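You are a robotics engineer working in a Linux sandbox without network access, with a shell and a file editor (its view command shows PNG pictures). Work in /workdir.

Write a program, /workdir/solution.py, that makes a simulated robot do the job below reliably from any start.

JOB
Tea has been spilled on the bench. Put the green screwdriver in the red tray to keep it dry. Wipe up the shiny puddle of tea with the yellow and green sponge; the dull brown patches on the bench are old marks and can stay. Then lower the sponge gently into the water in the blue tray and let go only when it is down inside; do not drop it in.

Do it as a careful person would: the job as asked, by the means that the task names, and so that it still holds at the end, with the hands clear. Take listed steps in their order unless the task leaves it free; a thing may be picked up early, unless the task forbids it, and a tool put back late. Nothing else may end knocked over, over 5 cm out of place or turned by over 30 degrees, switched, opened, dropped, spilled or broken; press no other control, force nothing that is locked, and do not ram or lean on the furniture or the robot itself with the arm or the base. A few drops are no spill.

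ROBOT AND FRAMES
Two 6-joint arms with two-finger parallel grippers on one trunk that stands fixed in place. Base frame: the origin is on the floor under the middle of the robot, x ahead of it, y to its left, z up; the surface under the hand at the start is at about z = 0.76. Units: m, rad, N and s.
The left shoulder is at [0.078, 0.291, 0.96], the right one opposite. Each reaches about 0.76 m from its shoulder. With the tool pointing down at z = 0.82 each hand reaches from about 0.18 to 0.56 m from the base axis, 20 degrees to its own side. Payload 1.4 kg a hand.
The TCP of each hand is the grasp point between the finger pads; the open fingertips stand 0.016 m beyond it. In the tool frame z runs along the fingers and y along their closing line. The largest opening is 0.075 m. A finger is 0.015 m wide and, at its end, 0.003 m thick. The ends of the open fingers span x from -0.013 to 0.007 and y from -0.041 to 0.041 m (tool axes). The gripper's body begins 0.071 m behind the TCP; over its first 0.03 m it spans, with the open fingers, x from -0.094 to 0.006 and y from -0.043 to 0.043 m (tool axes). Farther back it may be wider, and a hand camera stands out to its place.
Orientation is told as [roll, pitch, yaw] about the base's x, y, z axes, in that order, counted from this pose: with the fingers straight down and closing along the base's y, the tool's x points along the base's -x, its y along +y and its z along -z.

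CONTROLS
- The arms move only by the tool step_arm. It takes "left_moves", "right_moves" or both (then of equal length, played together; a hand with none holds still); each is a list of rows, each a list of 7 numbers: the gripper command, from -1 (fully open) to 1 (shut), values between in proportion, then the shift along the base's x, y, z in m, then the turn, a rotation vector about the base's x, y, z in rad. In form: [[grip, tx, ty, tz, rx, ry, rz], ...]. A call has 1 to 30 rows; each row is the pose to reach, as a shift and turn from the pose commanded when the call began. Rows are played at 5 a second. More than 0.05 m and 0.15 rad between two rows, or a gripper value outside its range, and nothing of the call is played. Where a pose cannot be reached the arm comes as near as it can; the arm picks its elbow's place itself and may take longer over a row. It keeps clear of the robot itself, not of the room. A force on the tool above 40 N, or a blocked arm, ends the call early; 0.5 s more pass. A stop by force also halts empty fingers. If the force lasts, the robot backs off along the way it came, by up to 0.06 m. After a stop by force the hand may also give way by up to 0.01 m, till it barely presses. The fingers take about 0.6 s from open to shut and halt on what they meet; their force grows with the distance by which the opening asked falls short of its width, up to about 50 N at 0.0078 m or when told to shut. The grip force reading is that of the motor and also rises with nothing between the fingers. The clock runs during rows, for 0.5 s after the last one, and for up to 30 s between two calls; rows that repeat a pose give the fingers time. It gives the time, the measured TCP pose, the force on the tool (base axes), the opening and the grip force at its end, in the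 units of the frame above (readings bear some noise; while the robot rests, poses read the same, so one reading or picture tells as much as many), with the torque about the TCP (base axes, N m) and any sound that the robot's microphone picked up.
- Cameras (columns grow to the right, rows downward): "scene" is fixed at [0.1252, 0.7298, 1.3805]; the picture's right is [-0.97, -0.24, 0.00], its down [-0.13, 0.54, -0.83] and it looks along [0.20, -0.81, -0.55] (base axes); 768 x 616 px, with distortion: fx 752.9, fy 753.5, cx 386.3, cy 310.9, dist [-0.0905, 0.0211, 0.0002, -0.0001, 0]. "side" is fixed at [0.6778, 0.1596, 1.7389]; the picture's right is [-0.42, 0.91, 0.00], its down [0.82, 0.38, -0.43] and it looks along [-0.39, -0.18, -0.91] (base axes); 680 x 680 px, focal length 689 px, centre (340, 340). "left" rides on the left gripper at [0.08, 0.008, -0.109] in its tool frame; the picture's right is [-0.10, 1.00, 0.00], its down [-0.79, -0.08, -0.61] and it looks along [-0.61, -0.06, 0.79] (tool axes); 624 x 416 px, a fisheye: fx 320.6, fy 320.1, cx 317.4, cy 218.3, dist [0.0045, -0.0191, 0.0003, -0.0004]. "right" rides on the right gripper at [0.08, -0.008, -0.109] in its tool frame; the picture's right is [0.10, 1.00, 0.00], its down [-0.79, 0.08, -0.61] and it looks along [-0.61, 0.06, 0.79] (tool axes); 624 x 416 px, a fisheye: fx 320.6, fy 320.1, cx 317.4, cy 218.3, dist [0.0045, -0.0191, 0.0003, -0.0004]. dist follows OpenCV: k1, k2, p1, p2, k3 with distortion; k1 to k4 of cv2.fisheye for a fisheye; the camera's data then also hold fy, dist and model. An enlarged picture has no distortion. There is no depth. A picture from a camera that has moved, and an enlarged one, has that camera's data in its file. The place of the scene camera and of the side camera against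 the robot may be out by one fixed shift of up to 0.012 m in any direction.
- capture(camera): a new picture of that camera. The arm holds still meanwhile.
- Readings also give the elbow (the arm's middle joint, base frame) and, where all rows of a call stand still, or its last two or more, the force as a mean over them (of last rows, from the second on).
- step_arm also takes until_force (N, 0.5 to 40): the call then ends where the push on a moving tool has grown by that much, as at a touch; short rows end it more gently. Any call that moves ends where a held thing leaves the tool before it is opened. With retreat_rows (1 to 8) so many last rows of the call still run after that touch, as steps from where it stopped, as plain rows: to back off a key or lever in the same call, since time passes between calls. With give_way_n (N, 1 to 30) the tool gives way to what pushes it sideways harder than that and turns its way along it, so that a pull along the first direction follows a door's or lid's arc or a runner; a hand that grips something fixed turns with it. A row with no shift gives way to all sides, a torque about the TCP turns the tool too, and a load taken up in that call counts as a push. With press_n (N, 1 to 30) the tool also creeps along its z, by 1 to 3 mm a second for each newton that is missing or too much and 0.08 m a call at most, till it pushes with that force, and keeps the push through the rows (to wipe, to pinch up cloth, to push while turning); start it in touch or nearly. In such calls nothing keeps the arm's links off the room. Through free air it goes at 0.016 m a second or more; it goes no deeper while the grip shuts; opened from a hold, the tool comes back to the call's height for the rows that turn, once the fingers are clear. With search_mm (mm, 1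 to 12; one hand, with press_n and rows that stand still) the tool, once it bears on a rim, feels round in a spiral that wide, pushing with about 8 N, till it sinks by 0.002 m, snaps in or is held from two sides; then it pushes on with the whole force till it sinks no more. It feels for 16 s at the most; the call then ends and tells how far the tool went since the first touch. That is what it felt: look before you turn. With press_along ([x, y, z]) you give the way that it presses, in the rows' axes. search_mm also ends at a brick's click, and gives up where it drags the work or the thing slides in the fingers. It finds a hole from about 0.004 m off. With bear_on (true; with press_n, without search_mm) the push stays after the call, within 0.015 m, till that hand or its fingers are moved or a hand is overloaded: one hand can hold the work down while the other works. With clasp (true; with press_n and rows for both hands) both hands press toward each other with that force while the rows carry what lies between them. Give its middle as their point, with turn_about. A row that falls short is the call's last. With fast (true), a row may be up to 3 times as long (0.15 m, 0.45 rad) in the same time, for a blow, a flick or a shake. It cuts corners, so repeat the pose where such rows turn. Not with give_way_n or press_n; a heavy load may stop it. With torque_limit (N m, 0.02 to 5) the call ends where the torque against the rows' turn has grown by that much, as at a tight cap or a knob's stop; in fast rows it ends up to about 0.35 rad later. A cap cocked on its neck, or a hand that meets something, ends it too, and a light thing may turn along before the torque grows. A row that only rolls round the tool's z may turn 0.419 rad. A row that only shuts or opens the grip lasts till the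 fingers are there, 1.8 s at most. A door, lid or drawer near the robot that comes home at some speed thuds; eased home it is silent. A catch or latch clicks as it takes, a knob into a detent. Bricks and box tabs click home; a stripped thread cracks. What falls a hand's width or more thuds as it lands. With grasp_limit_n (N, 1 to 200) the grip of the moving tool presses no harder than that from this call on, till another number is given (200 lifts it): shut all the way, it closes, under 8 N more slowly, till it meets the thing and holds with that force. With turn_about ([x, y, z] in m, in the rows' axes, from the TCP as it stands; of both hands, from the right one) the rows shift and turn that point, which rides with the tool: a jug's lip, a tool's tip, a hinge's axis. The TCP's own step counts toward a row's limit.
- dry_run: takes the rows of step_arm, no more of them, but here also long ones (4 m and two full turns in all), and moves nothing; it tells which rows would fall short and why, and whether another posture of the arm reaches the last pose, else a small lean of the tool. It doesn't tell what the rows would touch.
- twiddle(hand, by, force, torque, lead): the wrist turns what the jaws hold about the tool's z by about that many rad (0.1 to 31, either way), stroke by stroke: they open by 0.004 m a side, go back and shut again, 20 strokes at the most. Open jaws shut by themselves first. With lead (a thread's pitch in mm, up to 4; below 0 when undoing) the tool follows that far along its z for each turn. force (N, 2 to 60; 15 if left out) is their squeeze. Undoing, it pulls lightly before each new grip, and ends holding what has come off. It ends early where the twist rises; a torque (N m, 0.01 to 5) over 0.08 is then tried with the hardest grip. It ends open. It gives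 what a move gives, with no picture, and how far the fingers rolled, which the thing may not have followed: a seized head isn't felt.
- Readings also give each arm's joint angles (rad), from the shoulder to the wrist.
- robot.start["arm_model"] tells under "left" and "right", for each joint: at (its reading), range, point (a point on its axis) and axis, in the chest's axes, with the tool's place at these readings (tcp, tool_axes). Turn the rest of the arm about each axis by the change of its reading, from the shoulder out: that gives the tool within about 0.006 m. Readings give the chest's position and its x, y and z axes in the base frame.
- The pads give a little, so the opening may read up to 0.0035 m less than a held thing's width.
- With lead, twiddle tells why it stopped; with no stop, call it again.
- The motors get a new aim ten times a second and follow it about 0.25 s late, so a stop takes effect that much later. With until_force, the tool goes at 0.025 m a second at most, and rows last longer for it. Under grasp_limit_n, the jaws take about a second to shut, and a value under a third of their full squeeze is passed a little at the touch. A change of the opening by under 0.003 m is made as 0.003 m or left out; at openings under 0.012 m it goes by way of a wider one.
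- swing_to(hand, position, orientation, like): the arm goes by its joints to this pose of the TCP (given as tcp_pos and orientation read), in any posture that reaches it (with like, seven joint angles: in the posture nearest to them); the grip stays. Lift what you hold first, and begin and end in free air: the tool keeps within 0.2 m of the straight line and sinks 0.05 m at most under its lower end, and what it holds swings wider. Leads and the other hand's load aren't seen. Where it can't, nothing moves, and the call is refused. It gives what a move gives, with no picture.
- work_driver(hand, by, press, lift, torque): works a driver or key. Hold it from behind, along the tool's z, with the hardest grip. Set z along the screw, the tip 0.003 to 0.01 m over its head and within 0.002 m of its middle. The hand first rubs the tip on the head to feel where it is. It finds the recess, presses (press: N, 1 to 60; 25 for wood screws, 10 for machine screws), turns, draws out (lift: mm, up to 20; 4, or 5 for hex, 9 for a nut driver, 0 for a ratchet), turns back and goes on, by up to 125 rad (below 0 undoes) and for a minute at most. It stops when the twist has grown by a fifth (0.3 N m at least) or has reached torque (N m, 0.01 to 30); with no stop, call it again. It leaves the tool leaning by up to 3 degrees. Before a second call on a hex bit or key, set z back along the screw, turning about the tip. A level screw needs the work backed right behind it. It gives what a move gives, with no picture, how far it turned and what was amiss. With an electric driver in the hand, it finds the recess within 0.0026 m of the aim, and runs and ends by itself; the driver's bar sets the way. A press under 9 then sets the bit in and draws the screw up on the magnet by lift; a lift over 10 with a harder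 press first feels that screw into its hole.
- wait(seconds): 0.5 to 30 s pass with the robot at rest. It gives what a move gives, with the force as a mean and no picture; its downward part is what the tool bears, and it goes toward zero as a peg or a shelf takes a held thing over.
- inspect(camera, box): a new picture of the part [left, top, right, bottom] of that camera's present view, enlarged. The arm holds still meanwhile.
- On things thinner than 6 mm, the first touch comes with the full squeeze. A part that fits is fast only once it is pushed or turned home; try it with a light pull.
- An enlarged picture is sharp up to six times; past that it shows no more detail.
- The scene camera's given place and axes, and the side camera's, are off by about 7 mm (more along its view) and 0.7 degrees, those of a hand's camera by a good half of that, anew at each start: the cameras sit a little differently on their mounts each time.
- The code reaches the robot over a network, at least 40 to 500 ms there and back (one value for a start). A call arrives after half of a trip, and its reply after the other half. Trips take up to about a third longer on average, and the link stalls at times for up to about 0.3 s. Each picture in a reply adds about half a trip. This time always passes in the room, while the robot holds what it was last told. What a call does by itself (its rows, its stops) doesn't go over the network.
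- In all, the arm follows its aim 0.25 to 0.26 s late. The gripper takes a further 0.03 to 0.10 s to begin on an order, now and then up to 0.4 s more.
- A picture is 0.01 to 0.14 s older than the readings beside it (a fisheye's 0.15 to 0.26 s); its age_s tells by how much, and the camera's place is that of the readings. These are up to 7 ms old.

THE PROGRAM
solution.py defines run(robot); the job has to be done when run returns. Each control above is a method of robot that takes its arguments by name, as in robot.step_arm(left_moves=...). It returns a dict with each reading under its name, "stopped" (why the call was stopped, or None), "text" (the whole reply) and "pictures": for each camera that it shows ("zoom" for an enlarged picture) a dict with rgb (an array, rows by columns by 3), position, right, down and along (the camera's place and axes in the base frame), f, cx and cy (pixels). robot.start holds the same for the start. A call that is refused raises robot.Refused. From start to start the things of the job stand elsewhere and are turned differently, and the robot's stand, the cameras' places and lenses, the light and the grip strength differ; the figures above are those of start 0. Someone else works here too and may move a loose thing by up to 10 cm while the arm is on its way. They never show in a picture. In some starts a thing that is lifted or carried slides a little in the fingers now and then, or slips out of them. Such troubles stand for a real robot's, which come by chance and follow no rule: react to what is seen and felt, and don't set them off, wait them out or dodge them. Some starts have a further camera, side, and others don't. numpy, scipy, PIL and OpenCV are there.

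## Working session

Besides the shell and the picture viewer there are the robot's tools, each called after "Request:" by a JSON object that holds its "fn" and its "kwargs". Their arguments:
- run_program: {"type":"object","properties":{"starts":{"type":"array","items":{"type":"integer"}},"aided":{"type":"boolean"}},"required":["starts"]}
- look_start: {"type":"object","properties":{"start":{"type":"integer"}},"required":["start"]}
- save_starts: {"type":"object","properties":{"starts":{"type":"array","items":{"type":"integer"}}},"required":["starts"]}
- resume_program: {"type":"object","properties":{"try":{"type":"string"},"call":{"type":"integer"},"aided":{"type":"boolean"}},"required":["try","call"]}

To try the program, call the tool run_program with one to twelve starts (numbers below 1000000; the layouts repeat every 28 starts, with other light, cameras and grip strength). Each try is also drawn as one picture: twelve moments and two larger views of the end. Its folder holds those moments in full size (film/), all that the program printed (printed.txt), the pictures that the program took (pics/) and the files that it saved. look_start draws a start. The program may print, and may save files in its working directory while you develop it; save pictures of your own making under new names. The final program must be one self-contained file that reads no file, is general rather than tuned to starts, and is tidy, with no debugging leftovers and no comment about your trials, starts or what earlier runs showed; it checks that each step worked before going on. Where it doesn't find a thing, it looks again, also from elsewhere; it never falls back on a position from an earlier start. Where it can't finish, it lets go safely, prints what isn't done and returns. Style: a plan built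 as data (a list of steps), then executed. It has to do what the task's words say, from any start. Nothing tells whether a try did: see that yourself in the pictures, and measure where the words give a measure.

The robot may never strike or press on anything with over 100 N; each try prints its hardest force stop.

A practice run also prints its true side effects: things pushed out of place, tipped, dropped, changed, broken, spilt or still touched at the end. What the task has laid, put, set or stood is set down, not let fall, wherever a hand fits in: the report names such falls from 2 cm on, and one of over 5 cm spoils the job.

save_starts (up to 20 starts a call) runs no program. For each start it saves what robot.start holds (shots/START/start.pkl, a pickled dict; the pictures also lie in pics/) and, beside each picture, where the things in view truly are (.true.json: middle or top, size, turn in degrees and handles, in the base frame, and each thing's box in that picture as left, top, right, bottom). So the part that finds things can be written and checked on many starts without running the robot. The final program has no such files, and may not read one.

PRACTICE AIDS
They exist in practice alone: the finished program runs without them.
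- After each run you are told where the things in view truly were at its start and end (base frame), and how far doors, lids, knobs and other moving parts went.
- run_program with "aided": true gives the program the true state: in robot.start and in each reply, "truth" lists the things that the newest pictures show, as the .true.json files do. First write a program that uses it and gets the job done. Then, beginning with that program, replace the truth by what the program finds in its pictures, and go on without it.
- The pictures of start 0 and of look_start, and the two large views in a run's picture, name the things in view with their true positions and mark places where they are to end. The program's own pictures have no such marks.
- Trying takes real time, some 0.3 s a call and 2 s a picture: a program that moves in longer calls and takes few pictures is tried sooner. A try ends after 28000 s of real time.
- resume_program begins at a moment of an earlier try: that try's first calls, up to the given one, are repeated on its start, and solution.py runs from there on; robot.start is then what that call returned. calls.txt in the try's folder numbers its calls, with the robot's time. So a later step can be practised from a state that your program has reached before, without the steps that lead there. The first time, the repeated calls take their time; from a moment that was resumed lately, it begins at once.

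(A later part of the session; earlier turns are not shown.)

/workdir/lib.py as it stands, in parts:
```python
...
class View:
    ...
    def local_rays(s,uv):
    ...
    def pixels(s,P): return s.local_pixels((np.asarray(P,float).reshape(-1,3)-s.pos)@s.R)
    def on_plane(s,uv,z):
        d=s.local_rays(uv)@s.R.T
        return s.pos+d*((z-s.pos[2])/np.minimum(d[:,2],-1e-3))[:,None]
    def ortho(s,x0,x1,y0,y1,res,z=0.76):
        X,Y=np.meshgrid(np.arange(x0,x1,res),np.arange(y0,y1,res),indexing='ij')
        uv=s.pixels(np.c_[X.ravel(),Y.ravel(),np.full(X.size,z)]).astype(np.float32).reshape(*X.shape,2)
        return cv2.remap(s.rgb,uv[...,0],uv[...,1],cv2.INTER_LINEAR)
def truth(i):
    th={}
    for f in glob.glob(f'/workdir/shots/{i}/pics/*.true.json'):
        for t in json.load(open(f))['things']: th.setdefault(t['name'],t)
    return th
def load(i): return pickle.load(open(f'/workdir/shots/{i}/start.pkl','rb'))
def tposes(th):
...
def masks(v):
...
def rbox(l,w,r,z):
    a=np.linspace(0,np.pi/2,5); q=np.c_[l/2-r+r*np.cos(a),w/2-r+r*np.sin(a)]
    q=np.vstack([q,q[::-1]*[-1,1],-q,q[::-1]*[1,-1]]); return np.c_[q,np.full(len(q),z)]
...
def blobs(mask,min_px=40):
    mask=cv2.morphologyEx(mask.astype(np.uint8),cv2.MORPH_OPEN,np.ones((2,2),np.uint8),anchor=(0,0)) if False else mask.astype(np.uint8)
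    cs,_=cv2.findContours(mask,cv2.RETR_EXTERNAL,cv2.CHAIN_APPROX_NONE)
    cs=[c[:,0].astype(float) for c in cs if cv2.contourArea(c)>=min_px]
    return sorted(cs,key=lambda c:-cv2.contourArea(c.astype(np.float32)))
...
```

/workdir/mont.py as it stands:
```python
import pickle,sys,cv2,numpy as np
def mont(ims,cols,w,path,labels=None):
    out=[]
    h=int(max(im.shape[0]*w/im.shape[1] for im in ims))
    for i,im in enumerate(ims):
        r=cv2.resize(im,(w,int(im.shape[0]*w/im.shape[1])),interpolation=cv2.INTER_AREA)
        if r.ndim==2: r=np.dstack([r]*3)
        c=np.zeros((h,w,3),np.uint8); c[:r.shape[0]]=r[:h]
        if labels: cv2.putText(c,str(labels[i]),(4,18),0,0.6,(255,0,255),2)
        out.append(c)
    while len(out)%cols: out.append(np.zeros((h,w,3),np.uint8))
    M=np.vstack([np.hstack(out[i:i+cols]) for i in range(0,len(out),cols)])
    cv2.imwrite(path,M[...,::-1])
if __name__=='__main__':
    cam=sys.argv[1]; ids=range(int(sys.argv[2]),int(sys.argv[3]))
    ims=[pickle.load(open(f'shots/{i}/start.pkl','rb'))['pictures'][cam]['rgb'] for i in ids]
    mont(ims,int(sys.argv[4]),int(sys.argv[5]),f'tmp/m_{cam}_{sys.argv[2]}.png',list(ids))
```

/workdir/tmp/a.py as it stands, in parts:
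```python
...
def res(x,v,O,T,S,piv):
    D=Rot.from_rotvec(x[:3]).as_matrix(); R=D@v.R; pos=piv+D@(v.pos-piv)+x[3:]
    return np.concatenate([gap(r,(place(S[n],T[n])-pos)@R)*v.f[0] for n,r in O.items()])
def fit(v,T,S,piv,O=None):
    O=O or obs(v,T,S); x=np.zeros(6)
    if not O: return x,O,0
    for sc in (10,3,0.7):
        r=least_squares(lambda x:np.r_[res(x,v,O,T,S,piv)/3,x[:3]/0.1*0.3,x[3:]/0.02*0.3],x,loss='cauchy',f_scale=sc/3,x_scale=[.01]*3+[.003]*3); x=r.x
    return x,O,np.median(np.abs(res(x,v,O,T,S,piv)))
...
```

```bash
cd /workdir; cp tmp/a.py tmp/fitlib.py; cat > tmp/b.py <<'E'
import sys; sys.path.insert(0,'/workdir'); sys.path.insert(0,'/workdir/tmp')
from fitlib import *
import fitlib
from scipy.sparse import lil_matrix
np.set_printoptions(precision=4,suppress=True,linewidth=150)
def shapes(q):
    tray=np.vstack([rbox(q[0],q[1],q[2],q[8]),rbox(q[3],q[4],q[2],0.0)])
    sp=np.vstack([rbox(q[5],q[6],q[7],q[9]),rbox(q[10],q[11],q[7],q[12])])
    return dict(red=tray,blue=tray,sponge=sp)
Q=np.array([0.2,0.15,0.01,0.196,0.146,0.09,0.06,0.006,0.04,0.032,0.09,0.06,0.0, 0,0,0])
V=[]
s,L=pickle.load(open('runs/003_start0/log.pkl','rb')); T=tposes(truth(0)); S=shapes(Q); last=s
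for e in L:
    if e[0]=='go': last=e[-1]
    if e[0]=='cap' and e[1] in('left','right'):
        v=View(e[2]['pictures'][e[1]]); piv=np.array(last[e[1]+'_tcp_pos']); x,O,m=fit(v,T,S,piv); V.append([v,O,T,piv,x,1,'p'+e[1]])
for i in range(0,20):
    s=load(i); T=tposes(truth(i))
    for c in('left','right','scene','side'):
        v=View(s['pictures'][c]); hand=c in('left','right'); piv=np.array(s[c+'_tcp_pos']) if hand else v.pos
        x,O,m=fit(v,T,S,piv)
        if len(O)==3 and m<0.8: V.append([v,O,T,piv,x,hand,f'{i}{c}'])
def vres(x,e,S,b):
    v,O,T,piv,_,hand,_=e
    r=(res(x,v,O,T,S,piv)-b)/0.5
    r=np.sign(r)*np.sqrt(2*np.log1p(r*r/2))*0.5
    return np.r_[r,x[:3]/(0.05 if hand else 0.008),x[3:]/0.007]
def f(z):
    q=z[:len(Q)]; S=shapes(q)
    return np.concatenate([vres(z[len(Q)+6*k:len(Q)+6*k+6],e,S,q[13+int(e[5])]*100) for k,e in enumerate(V)]+[(q-Q)/0.01])
z=np.r_[Q,np.concatenate([e[4]*(1 if e[5] else 0.3) for e in V])]
ns=[len(vres(e[4],e,S,0)) for e in V]; J=lil_matrix((sum(ns)+len(Q),len(z))); J[:,:len(Q)]=1; o=0
for k,n in enumerate(ns): J[o:o+n,len(Q)+6*k:len(Q)+6*k+6]=1; o+=n
from scipy.optimize._numdiff import approx_derivative,group_columns
g=group_columns(J.tocsr())
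for it in range(25):
    r=f(z); A=approx_derivative(f,z,method='2-point',abs_step=2e-5,sparsity=(J.tocsr(),g)); H=(A.T@A).toarray()
    z=z-np.linalg.solve(H+1e-4*np.diag(np.diag(H)),A.T@r)
    if it%6==0: print((r*r).sum(),z[:len(Q)])
np.set_printoptions(precision=1)
X=z[len(Q):].reshape(-1,6)
for k,e in enumerate(V[:18]): print(e[6],np.degrees(X[k,:3]),X[k,3:]*1000)
for c in('left','right','scene','side'):
    A=np.array([np.r_[np.degrees(X[k,:3]),X[k,3:]*1000] for k,e in enumerate(V) if e[6].endswith(c) and e[6][0]!='p']); print(c,len(A),A.mean(0),A.std(0))
E
time python3 tmp/b.py
```

```text
16185.725759721576 [ 0.1993  0.1498  0.0082  0.1999  0.1491  0.0947  0.0652  0.0077  0.036   0.0293  0.092   0.0631 -0.0021 -0.0037 -0.0027  0.    ]
6146.3645247848435 [ 0.1997  0.1498  0.0074  0.1998  0.1493  0.0949  0.0652  0.0075  0.037   0.0294  0.0932  0.0633 -0.0021 -0.0033 -0.0043  0.    ]
5179.770432630089 [ 0.1996  0.1498  0.0073  0.1997  0.1492  0.0949  0.0652  0.0075  0.037   0.0295  0.0932  0.0635 -0.0019 -0.003  -0.0042  0.    ]
5066.190249325086 [ 0.1996  0.1498  0.0072  0.1997  0.1492  0.0949  0.0651  0.0075  0.0371  0.0295  0.0932  0.0635 -0.0019 -0.003  -0.0042  0.    ]
5147.375003936553 [ 0.1996  0.1498  0.0072  0.1997  0.1492  0.0949  0.0651  0.0074  0.0371  0.0295  0.0932  0.0635 -0.0019 -0.003  -0.0041  0.    ]
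pright [-0.5  1.2 -0.1] [ 1.7  1.9 -0.6]
pleft [ 2.   0.3 -0.1] [-0.   0.8 -5.9]
pleft [ 1.9  0.7 -0.1] [-0.5  2.7 -5.4]
pleft [ 2.  -0.   0.2] [ 0.3  3.2 -7.1]
pleft [ 1.4 -1.7  0.2] [ 6.7 -0.1 -4. ]
pleft [ 2.8 -0.5  0. ] [ 1.4  4.9 -9.9]
pleft [ 2.3  0.  -0.3] [ 0.3  3.4 -8.5]
pleft [2.4 0.1 0.5] [ 2.   6.5 -6.6]
pleft [1.7 1.  0.2] [-1.6  0.5 -8.8]
pleft [0.7 1.2 0.1] [-1.2 -1.  -6.1]
pright [-0.7  0.9 -0.3] [ 2.9  0.2 -4.4]
pright [-1.2  0.6 -0.5] [ 1.8 -0.6 -4.4]
pright [-1.3  1.3 -0. ] [ 0.1 -0.6 -8.4]
pright [-1.3  0.5 -0.2] [ 3.  -2.2 -7.4]
pright [-1.2  0.6 -0. ] [-1.1 -0.  -6.1]
pright [-0.7  1.2  0.3] [ 2.4 -4.8 -4.5]
pright [-0.9  1.1 -0.2] [-0.4  1.8 -8. ]
pright [-0.9  1.1 -0.2] [-0.5  1.9 -8.4]
left 17 [ 0.5 -0.6  0.1  0.1  1.7 -0.9] [1.4 2.2 1.8 3.3 3.8 3.5]
right 16 [-0.4  0.5 -0.1  2.4 -2.9 -5.3] [1.8 1.4 1.7 4.9 4.  3. ]
scene 20 [ 0.1 -0.1 -0.2  1.2 -0.8 -4. ] [0.3 0.3 0.5 7.3 4.9 6.3]
side 19 [ 0.1  0.1  0.   4.2 -1.6 -5.4] [0.2 0.2 0.3 4.1 3.2 4.7]
real	0m34.125s
user	0m33.315s
sys	0m1.056s
```

```bash
cd /workdir; cat >> lib.py <<'E'

class Chain:
    def __init__(s,model,chest):
        k=[0,1,3,4,5,6]
        s.at=np.array(model['at'])[k]; s.lim=np.array(model['range'])[k]
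        s.pt=np.array(model['point'])[k]+chest; s.ax=np.array(model['axis'])[k]; s.ax/=np.linalg.norm(s.ax,axis=1)[:,None]
        s.tcp=np.array(model['tcp'])+chest; u,_,vt=np.linalg.svd(np.array(model['tool_axes']).T); s.R0=u@vt
        s.K=np.array([[[0,-z,y],[z,0,-x],[-y,x,0]] for x,y,z in s.ax]); s.K2=s.K@s.K
    def fk(s,q):
        n=len(q); R=np.tile(np.eye(3),(n,1,1)); t=np.zeros((n,3)); A=[]; P=[]
        for j in range(6):
            A.append(R@s.ax[j]); P.append(R@s.pt[j]+t); d=(q[:,j]-s.at[j])[:,None,None]
            R=R@(np.eye(3)+np.sin(d)*s.K[j]+(1-np.cos(d))*s.K2[j]); t=P[-1]-R@s.pt[j]
        return R@s.tcp+t,R@s.R0,np.stack(A,1),np.stack(P,1)
    def ik(s,p,R,q0=None):
        p=np.asarray(p,float).reshape(-1,3); R=np.asarray(R).reshape(-1,3,3)
        q=np.tile(s.at,(len(p),1)) if q0 is None else np.broadcast_to(q0,(len(p),6)).copy()
        for it in range(30):
            pp,RR,A,P=s.fk(q)
            e=np.c_[p-pp,0.2*Rot.from_matrix(R@RR.transpose(0,2,1)).as_rotvec()]
            J=np.concatenate([np.cross(A,pp[:,None]-P),0.2*A],2)
            dq=np.linalg.solve(J@J.transpose(0,2,1)+1e-4*np.eye(6),J@e[...,None])[...,0]
            q=np.clip(q+dq*np.minimum(1,0.4/np.abs(dq).max(1).clip(1e-9))[:,None],s.lim[:,0],s.lim[:,1])
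        m=np.minimum(q-s.lim[:,0],s.lim[:,1]-q).min(1)
        return q,np.where(np.linalg.norm(e,axis=1)<0.001,m,-np.linalg.norm(e,axis=1))
E
cat > tmp/a.py <<'E'
import sys; sys.path.insert(0,'/workdir')
from lib import *
np.set_printoptions(precision=3,suppress=True,linewidth=170)
s,L=pickle.load(open('runs/003_start0/log.pkl','rb'))
C={h:Chain(s['arm_model'][h],np.array(s['chest position'])) for h in('left','right')}
E=[]
for e in L:
    if e[0]=='go':
        h=e[1]; r=e[-1]; q=np.array(r[h+'_joint angles'])[[0,1,3,4,5,6]]; p,R,_,_=C[h].fk(q[None])
        Rr=Rot.from_euler('xyz',r[h+'_orientation']).as_matrix()@DOWN
        q2,m=C[h].ik(r[h+'_tcp_pos'],Rr)
        E.append([np.abs(p[0]-r[h+'_tcp_pos']).max(),Rot.from_matrix(R[0]@Rr.T).magnitude(),np.abs(q2-q).max()])
print(np.max(E,0))
c=C['right']
for roll in(0,45,90,-90,110):
  out=[]
  for th in(0,10,20,25,30,35,40,45,50,60):
    r=np.arange(0.1,0.8,0.005); R=(Rot.from_euler('y',-th,degrees=True)*Rot.from_euler('z',roll,degrees=True)).as_matrix()@DOWN
    q,m=c.ik(np.c_[0.06+r,-0.3+0*r,0.78+0*r],np.tile(R,(len(r),1,1))); ok=m>0.06
    out.append((th,round(float(r[ok].min()),2),round(float(r[ok].max()),3)) if ok.any() else None)
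  print(roll,out)
for i in range(28):
    T=tposes(truth(i)); print(i,'red r',round(np.hypot(*(T['red'][:2]-[0.06,-0.3])),3),'blue r',round(np.hypot(*(T['blue'][:2]-[0.06,0.3])),3),end=' | ')
E
python3 tmp/a.py
cat > solution.py <<'E'
import numpy as np, pickle, time
from scipy.spatial.transform import Rotation as Rot
LOG=[]
DOWN=np.diag([-1.,1.,-1.])
def run(robot):
    s=robot.start
    cmd={h:[np.array(s[h+'_tcp_pos']),Rot.from_euler('xyz',s[h+'_orientation'])] for h in('left','right')}
    def go(h,p,R,grip=-1,step=0.03,**k):
        p=np.array(p,float)
        d=p-cmd[h][0]; rv=(R*cmd[h][1].inv()).as_rotvec()
        n=int(max(1,np.ceil(np.linalg.norm(d)/step),np.ceil(np.linalg.norm(rv)/0.12)))
        rows=[[grip,*(d*i/n),*(rv*i/n)] for i in range(1,n+1)]
        rows=[[float(x) for x in r] for r in rows]
        r=robot.step_arm(**{h+'_moves':rows},**k)
        cmd[h]=[p,R]
        print(h,'cmd',p,'err mm',np.round((np.array(r[h+'_tcp_pos'])-p)*1000,1),r[h+'_orientation'],r[h+'_contact_force'],r['stopped'],[(k,v) for k,v in r.items() if 'reach' in k])
        LOG.append(('go',h,p,R,r))
        return r
    def cap(c):
        r=robot.capture(camera=c); LOG.append(('cap',c,r)); return r
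    E=lambda *e:Rot.from_euler('xyz',e)
    go('left',[0.3,0.4,1.0],E(0,0,0))
    sc=s['pictures']['scene']; P=np.array([0.38,-0.15,0.85]); d=sc['position']-P; el=np.arctan2(d[2],np.hypot(d[0],d[1])); az=np.arctan2(d[1],d[0])
    for yaw,g in((0,-1),(1.57,-1),(1.57,1),(0,1)):
        r=go('right',P,Rot.from_euler('z',az)*Rot.from_euler('y',-el)*Rot.from_euler('z',yaw),g)
        c=(P+[-0.05,0,0.06]-sc['position'])@np.array([sc['right'],sc['down'],sc['along']]).T; u=c[0]/c[2]*sc['f']+sc['cx']; v=c[1]/c[2]*sc['f']+sc['cy']
        r=robot.inspect(camera='scene',box=[int(u-140),int(v-112),int(u+140),int(v+112)]); LOG.append(('ins','scene',r)); cap('right')
    go('right',[0.3,-0.25,0.92],E(0,0,0))
    t=[t for t in s['truth'] if t['name']=='terminal screwdriver'][0]; c=np.array(t['centre']); yaw=(np.radians(t['yaw'])+np.pi/2)%np.pi-np.pi/2
    for z in(0.9,0.85,0.81):
        go('right',[c[0],c[1],z],E(0,0,yaw)); cap('right')
    cap('scene');cap('side')
    pickle.dump((s,LOG),open('log.pkl','wb'))
E
```

```text
[0.001 0.003 0.006]
0 [(0, 0.1, 0.49), (10, 0.1, 0.53), (20, 0.15, 0.575), (25, 0.17, 0.595), (30, 0.19, 0.615), (35, 0.22, 0.635), (40, 0.24, 0.655), (45, 0.26, 0.675), (50, 0.28, 0.69), (60, 0.31, 0.72)]
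45 [(0, 0.1, 0.5), (10, 0.11, 0.54), (20, 0.16, 0.585), (25, 0.18, 0.605), (30, 0.2, 0.625), (35, 0.23, 0.645), (40, 0.25, 0.665), (45, 0.27, 0.68), (50, 0.29, 0.7), (60, 0.32, 0.725)]
90 [(0, 0.1, 0.53), (10, 0.14, 0.57), (20, 0.19, 0.615), (25, 0.21, 0.635), (30, 0.23, 0.655), (35, 0.25, 0.67), (40, 0.27, 0.69), (45, 0.29, 0.705), (50, 0.3, 0.715), (60, 0.1, 0.74)]
-90 [(0, 0.1, 0.53), (10, 0.14, 0.57), (20, 0.19, 0.615), (25, 0.21, 0.635), (30, 0.23, 0.655), (35, 0.25, 0.67), (40, 0.27, 0.69), (45, 0.29, 0.705), (50, 0.3, 0.715), (60, 0.1, 0.74)]
110 [(0, 0.11, 0.545), (10, 0.16, 0.59), (20, 0.21, 0.63), (25, 0.23, 0.65), (30, 0.25, 0.665), (35, 0.27, 0.685), (40, 0.28, 0.7), (45, 0.3, 0.715), (50, 0.31, 0.725), (60, 0.1, 0.745)]
0 red r 0.641 blue r 0.443 | 1 red r 0.606 blue r 0.569 | 2 red r 0.607 blue r 0.682 | 3 red r 0.604 blue r 0.57 | 4 red r 0.648 blue r 0.596 | 5 red r 0.588 blue r 0.491 | 6 red r 0.604 blue r 0.548 | 7 red r 0.588 blue r 0.485 | 8 red r 0.561 blue r 0.421 | 9 red r 0.648 blue r 0.655 | 10 red r 0.604 blue r 0.584 | 11 red r 0.561 blue r 0.543 | 12 red r 0.561 blue r 0.476 | 13 red r 0.648 blue r 0.578 | 14 red r 0.607 blue r 0.508 | 15 red r 0.581 blue r 0.489 | 16 red r 0.592 blue r 0.4 | 17 red r 0.561 blue r 0.431 | 18 red r 0.604 blue r 0.594 | 19 red r 0.532 blue r 0.42 | 20 red r 0.607 blue r 0.595 | 21 red r 0.588 blue r 0.517 | 22 red r 0.604 blue r 0.55 | 23 red r 0.708 blue r 0.601 | 24 red r 0.582 blue r 0.523 | 25 red r 0.614 blue r 0.466 | 26 red r 0.582 blue r 0.58 | 27 red r 0.604 blue r 0.49 | 
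```

Request:
{"fn": "run_program", "kwargs": {"starts": [11], "aided": true}}

```text
start 11: the program ran to its end; ended at 20 s after 22 calls; force stops 0; side effects: sponge was laid on the spill, not wiped over it; picture: runs/004_start11/film.png
truly, at the start (base frame, m): terminal screwdriver middle [0.252, -0.259, 0.768], turned -128.0 degrees; tray reject top [0.54, -0.01, 0.763], turned 0.0 degrees; sponge middle [0.322, 0.102, 0.776]; TO TEST tray middle [0.596, 0.211, 0.78], turned -133.0 degrees; lead plug middle [0.328, -0.131, 0.764], turned to 0.0 degrees (shut 0.0, open 75.0); lead cable middle [0.341, -0.182, 0.763], turned to -0.0 degrees (shut 0.0, open 75.0); output lead middle [0.358, -0.217, 0.763], turned -141.0 degrees; rubber band middle [0.371, -0.229, 0.761], turned -90.0 degrees; wire offcut middle [0.34, -0.277, 0.761], turned -90.0 degrees; wire offcut middle [0.352, -0.276, 0.761], turned -90.0 degrees; crimping pliers middle [0.467, -0.17, 0.766], turned 12.0 degrees; wire offcut middle [0.329, -0.291, 0.761], turned -90.0 degrees; crimping pliers handle middle [0.471, -0.198, 0.766], turned to 0.0 degrees (shut 0.0, open 32.0); wire offcut middle [0.317, -0.312, 0.761], turned -90.0 degrees; lead plug middle [0.365, -0.301, 0.764], turned to -0.1 degrees (shut 0.0, open 75.0); lead plug middle [0.351, -0.337, 0.764], turned to -0.1 degrees (shut 0.0, open 75.0)
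truly, at the end (base frame, m): terminal screwdriver middle [0.252, -0.259, 0.768], turned -128.0 degrees; tray reject top [0.54, -0.01, 0.763], turned 0.0 degrees; sponge middle [0.322, 0.102, 0.776]; TO TEST tray middle [0.596, 0.211, 0.78], turned -133.0 degrees; wire offcut middle [0.329, -0.291, 0.761], turned -90.0 degrees; wire offcut middle [0.317, -0.312, 0.761], turned -90.0 degrees; wire offcut middle [0.34, -0.277, 0.761], turned -90.0 degrees; wire offcut middle [0.352, -0.276, 0.761], turned -90.0 degrees; output lead middle [0.358, -0.217, 0.763], turned -141.0 degrees; wire offcut middle [0.31, -0.356, 0.761], turned -90.0 degrees; lead cable middle [0.341, -0.182, 0.763], turned to -0.0 degrees (shut 0.0, open 75.0); lead plug middle [0.365, -0.301, 0.764], turned to -0.1 degrees (shut 0.0, open 75.0); rubber band middle [0.371, -0.229, 0.761], turned -90.0 degrees; lead plug middle [0.351, -0.337, 0.764], turned to -0.1 degrees (shut 0.0, open 75.0); lead plug middle [0.328, -0.131, 0.764], turned to 0.0 degrees (shut 0.0, open 75.0); lead cable middle [0.378, -0.352, 0.763], turned to -0.1 degrees (shut 0.0, open 75.0)
truly, parts that move: lead plug turns from 0 (shut) to 75 (open) degrees: 0 at the start, 0 to 0 on the way, 0 at the end; lead cable turns from 0 (shut) to 75 (open) degrees: -0 at the start, -0 to -0 on the way, -0 at the end; crimping pliers handle turns from 0 (shut) to 32 (open) degrees: 0 at the start, 0 to 0 on the way, 0 at the end; lead plug turns from 0 (shut) to 75 (open) degrees: -0.1 at the start, -0.1 to -0.1 on the way, -0.1 at the end; lead plug turns from 0 (shut) to 75 (open) degrees: -0.1 at the start, -0.1 to -0.1 on the way, -0.1 at the end; lead cable turns from 0 (shut) to 75 (open) degrees: -0 at the start, -0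 to -0 on the way, -0 at the end; lead cable turns from 0 (shut) to 75 (open) degrees: -0.1 at the start, -0.1 to -0.1 on the way, -0.1 at the end
left cmd [0.3 0.4 1. ] err mm [-1.  -0.6 -0.3] [0.012, -0.002, 0.002] [-6.0, -2.8, -3.1] None []
right cmd [ 0.38 -0.15  0.85] err mm [2.5 2.2 5.2] [0.007, -0.719, 0.269] [-0.1, 0.3, 3.1] None []
right cmd [ 0.38 -0.15  0.85] err mm [1.8 1.3 3.2] [-0.714, -0.007, 1.841] [1.4, 1.3, 1.7] None []
right cmd [ 0.38 -0.15  0.85] err mm [0.8 0.6 2.3] [-0.714, -0.002, 1.845] [0.0, 0.4, 1.6] None []
right cmd [ 0.38 -0.15  0.85] err mm [-0.8 -0.4 -3.1] [-0.009, -0.702, 0.288] [0.5, 1.6, -0.2] None []
right cmd [ 0.3  -0.25  0.92] err mm [-1.1  0.6  0.6] [-0.003, 0.0, 0.0] [-5.5, -0.6, -2.4] None []
right cmd [ 0.252 -0.259  0.9  ] err mm [0.4 0.6 0.2] [0.002, 0.006, 0.895] [3.9, -0.4, 1.3] None []
right cmd [ 0.252 -0.259  0.85 ] err mm [2.1 0.8 2.6] [-0.003, -0.004, 0.906] [0.7, 0.4, 1.9] None []
right cmd [ 0.252 -0.259  0.81 ] err mm [1.9 1.2 2.2] [-0.005, -0.007, 0.908] [1.2, 0.0, 1.5] None []
```

```bash
cd /workdir; cat > tmp/a.py <<'E'
import sys; sys.path.insert(0,'/workdir')
from lib import *
from mont import mont
s,L=pickle.load(open('runs/004_start11/log.pkl','rb'))
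ims=[];k=0;hand=[]
for e in L:
    if e[0]=='go': last=e[-1]
    if e[0]=='ins':
        v=View(e[2]['pictures']['zoom']); p=np.array(last['right_tcp_pos']); R=Rot.from_euler('xyz',last['right_orientation']).as_matrix()@DOWN
        im=(255*(v.rgb/255.)**0.6).astype(np.uint8).copy(); ax=1 if k in(0,3) else 0
        for a in np.arange(-0.16,0.161,0.02):
            A=np.zeros((2,3)); A[:,ax]=a; A[:,2]=[-0.3,0.02]; u=v.pixels(A@R.T+p).astype(int); cv2.line(im,tuple(u[0]),tuple(u[1]),(255,0,0) if abs(a)<1e-6 else (255,255,0),1); cv2.putText(im,str(round(a*100)),tuple(u[1]+[-8,14]),0,0.45,(255,0,255),1)
        for z in np.arange(-0.3,0.021,0.02):
            A=np.zeros((2,3)); A[:,2]=z; A[:,ax]=[-0.16,0.16]; u=v.pixels(A@R.T+p).astype(int); cv2.line(im,tuple(u[0]),tuple(u[1]),(255,0,0) if abs(z)<1e-6 else (255,255,0),1); cv2.putText(im,str(round(z*100)),(5,int(u[:,1].mean())),0,0.45,(255,0,255),1)
        ims.append(im); k+=1
    if e[0]=='cap' and e[1]=='right': hand.append(e[2]['pictures']['right']['rgb'])
mont([ims[0],ims[1]],2,768,'tmp/a.png'); mont(hand[-2:],2,624,'tmp/b.png')
E
python3 tmp/a.py
```

```text
(no output)
```

View /workdir/tmp/a.png

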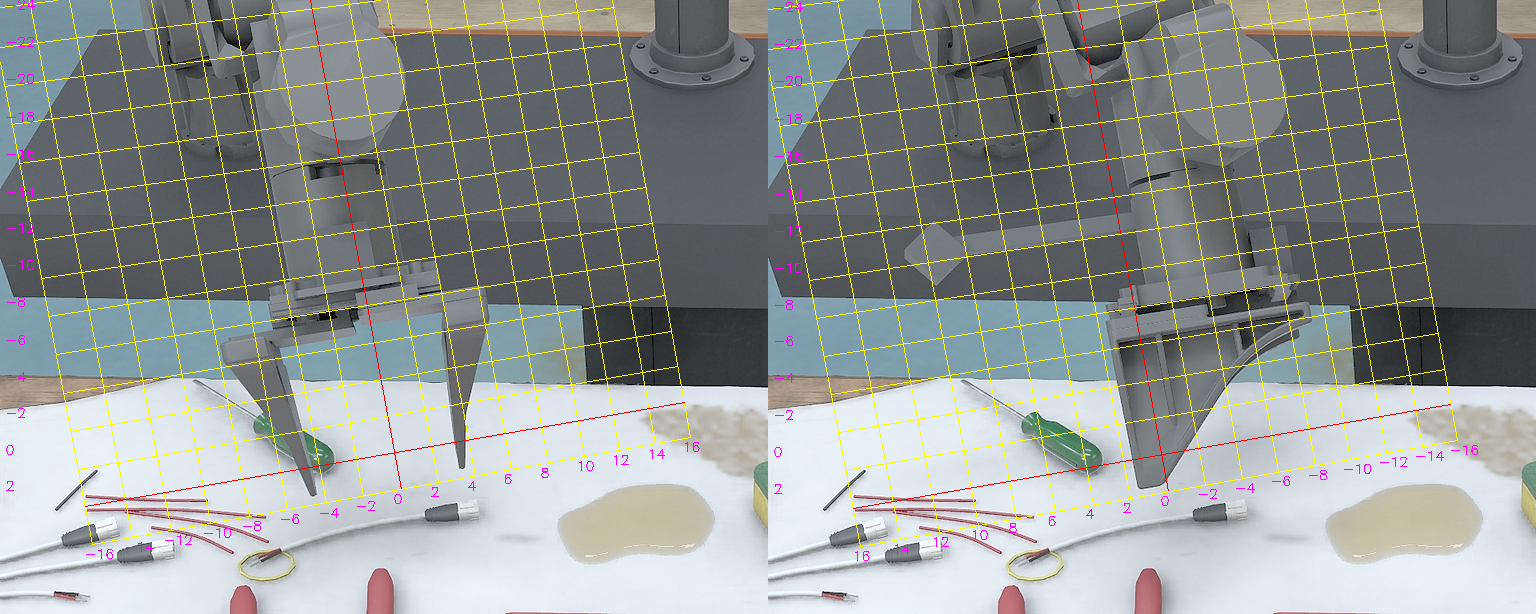

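View /workdir/tmp/b.png

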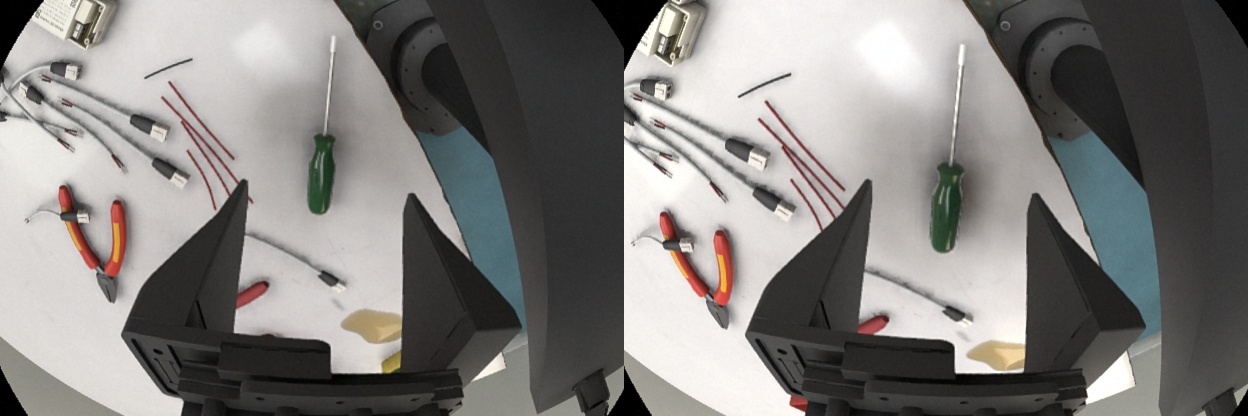

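```bash
cd /workdir; cat > tmp/a.py <<'E'
import sys; sys.path.insert(0,'/workdir')
from lib import *
from mont import mont
np.set_printoptions(precision=3,suppress=True,linewidth=170)
s,L=pickle.load(open('runs/004_start11/log.pkl','rb'))
v=View([e for e in L if e[0]=='cap' and e[1]=='right'][-1][2]['pictures']['right']); m=masks(v)
c=[c for c in blobs(m['green'],300)][0]; P=v.on_plane(c,0.768)[:,:2]; P-=P.mean(0); u,_,vt=np.linalg.svd(P); Q=P@vt.T*1000
print('len',Q[:,0].min(),Q[:,0].max())
print([(a,round(float(np.ptp(Q[(Q[:,0]>=a)&(Q[:,0]<a+3),1])),1)) for a in range(int(Q[:,0].min()),int(Q[:,0].max())-1,3)])
# finger tips
for h in('left','right'):
    out=[]
    for i in range(40):
        s=load(i); v=View(s['pictures'][h]); masks(v); hh,ss,val=v.hsv
        p=np.array(s[h+'_tcp_pos']); R=Rot.from_euler('xyz',s[h+'_orientation']).as_matrix()@DOWN
        dark=((val<0.36)&(ss<0.25)|(val<0.16)).astype(np.uint8); row=[]
        for sg in(-1,1):
            u0=v.pixels(p+R@[0.005,sg*0.039,0.016])[0].astype(int); w=dark[u0[1]-30:u0[1]+45,u0[0]-35:u0[0]+35]
            n,lab=cv2.connectedComponents(w); k=np.bincount(lab[-1][lab[-1]>0]).argmax(); ys,xs=np.nonzero(lab==k); top=ys<=ys.min()+3
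            uv=np.array([xs[top].mean()+u0[0]-35,ys.min()+u0[1]-30]); d=R.T@v.R@v.local_rays(uv)[0]; o=R.T@(v.pos-p)
            row+=list((o+d*(0.016-o[2])/d[2])[:2]*1000)
        out.append(row)
    out=np.array(out); print(h,'median',np.median(out,0),'mad',1.48*np.median(np.abs(out-np.median(out,0)),0),'sep',np.percentile(out[:,3]-out[:,1],[0,10,50,90,100]), 'dx',np.percentile(out[:,2]-out[:,0],[0,10,50,90,100]))
ims=[]
for i in (0,9,13,18):
    s=load(i); T=truth(i); c=np.array(T['output lead']['centre'])
    for cam in('scene','side','left','right'):
        v=View(s['pictures'][cam]); ims.append(v.ortho(c[0]-0.15,c[0]+0.07,c[1]+0.06,c[1]+0.36,0.001))
mont(ims,4,300,'tmp/a.png')
E
python3 tmp/a.py
```

```text
len -30.41839453874114 32.33811228212486
[(-30, 11.6), (-27, 10.0), (-24, 9.6), (-21, 9.7), (-18, 11.4), (-15, 12.1), (-12, 13.9), (-9, 14.6), (-6, 14.3), (-3, 14.2), (0, 13.8), (3, 14.0), (6, 13.6), (9, 13.1), (12, 13.1), (15, 13.1), (18, 12.7), (21, 11.7), (24, 11.7), (27, 11.1), (30, 6.0)]
left median [  4.724 -40.172   4.128  39.099] mad [2.508 2.374 3.12  3.361] sep [76.329 77.19  79.302 82.285 84.171] dx [-1.046 -0.72  -0.272  0.499  1.383]
right median [  4.74  -39.543   4.969  40.272] mad [4.134 3.917 3.984 3.303] sep [72.259 77.308 79.909 83.219 86.351] dx [-1.869 -0.6   -0.154  0.575  1.193]
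```

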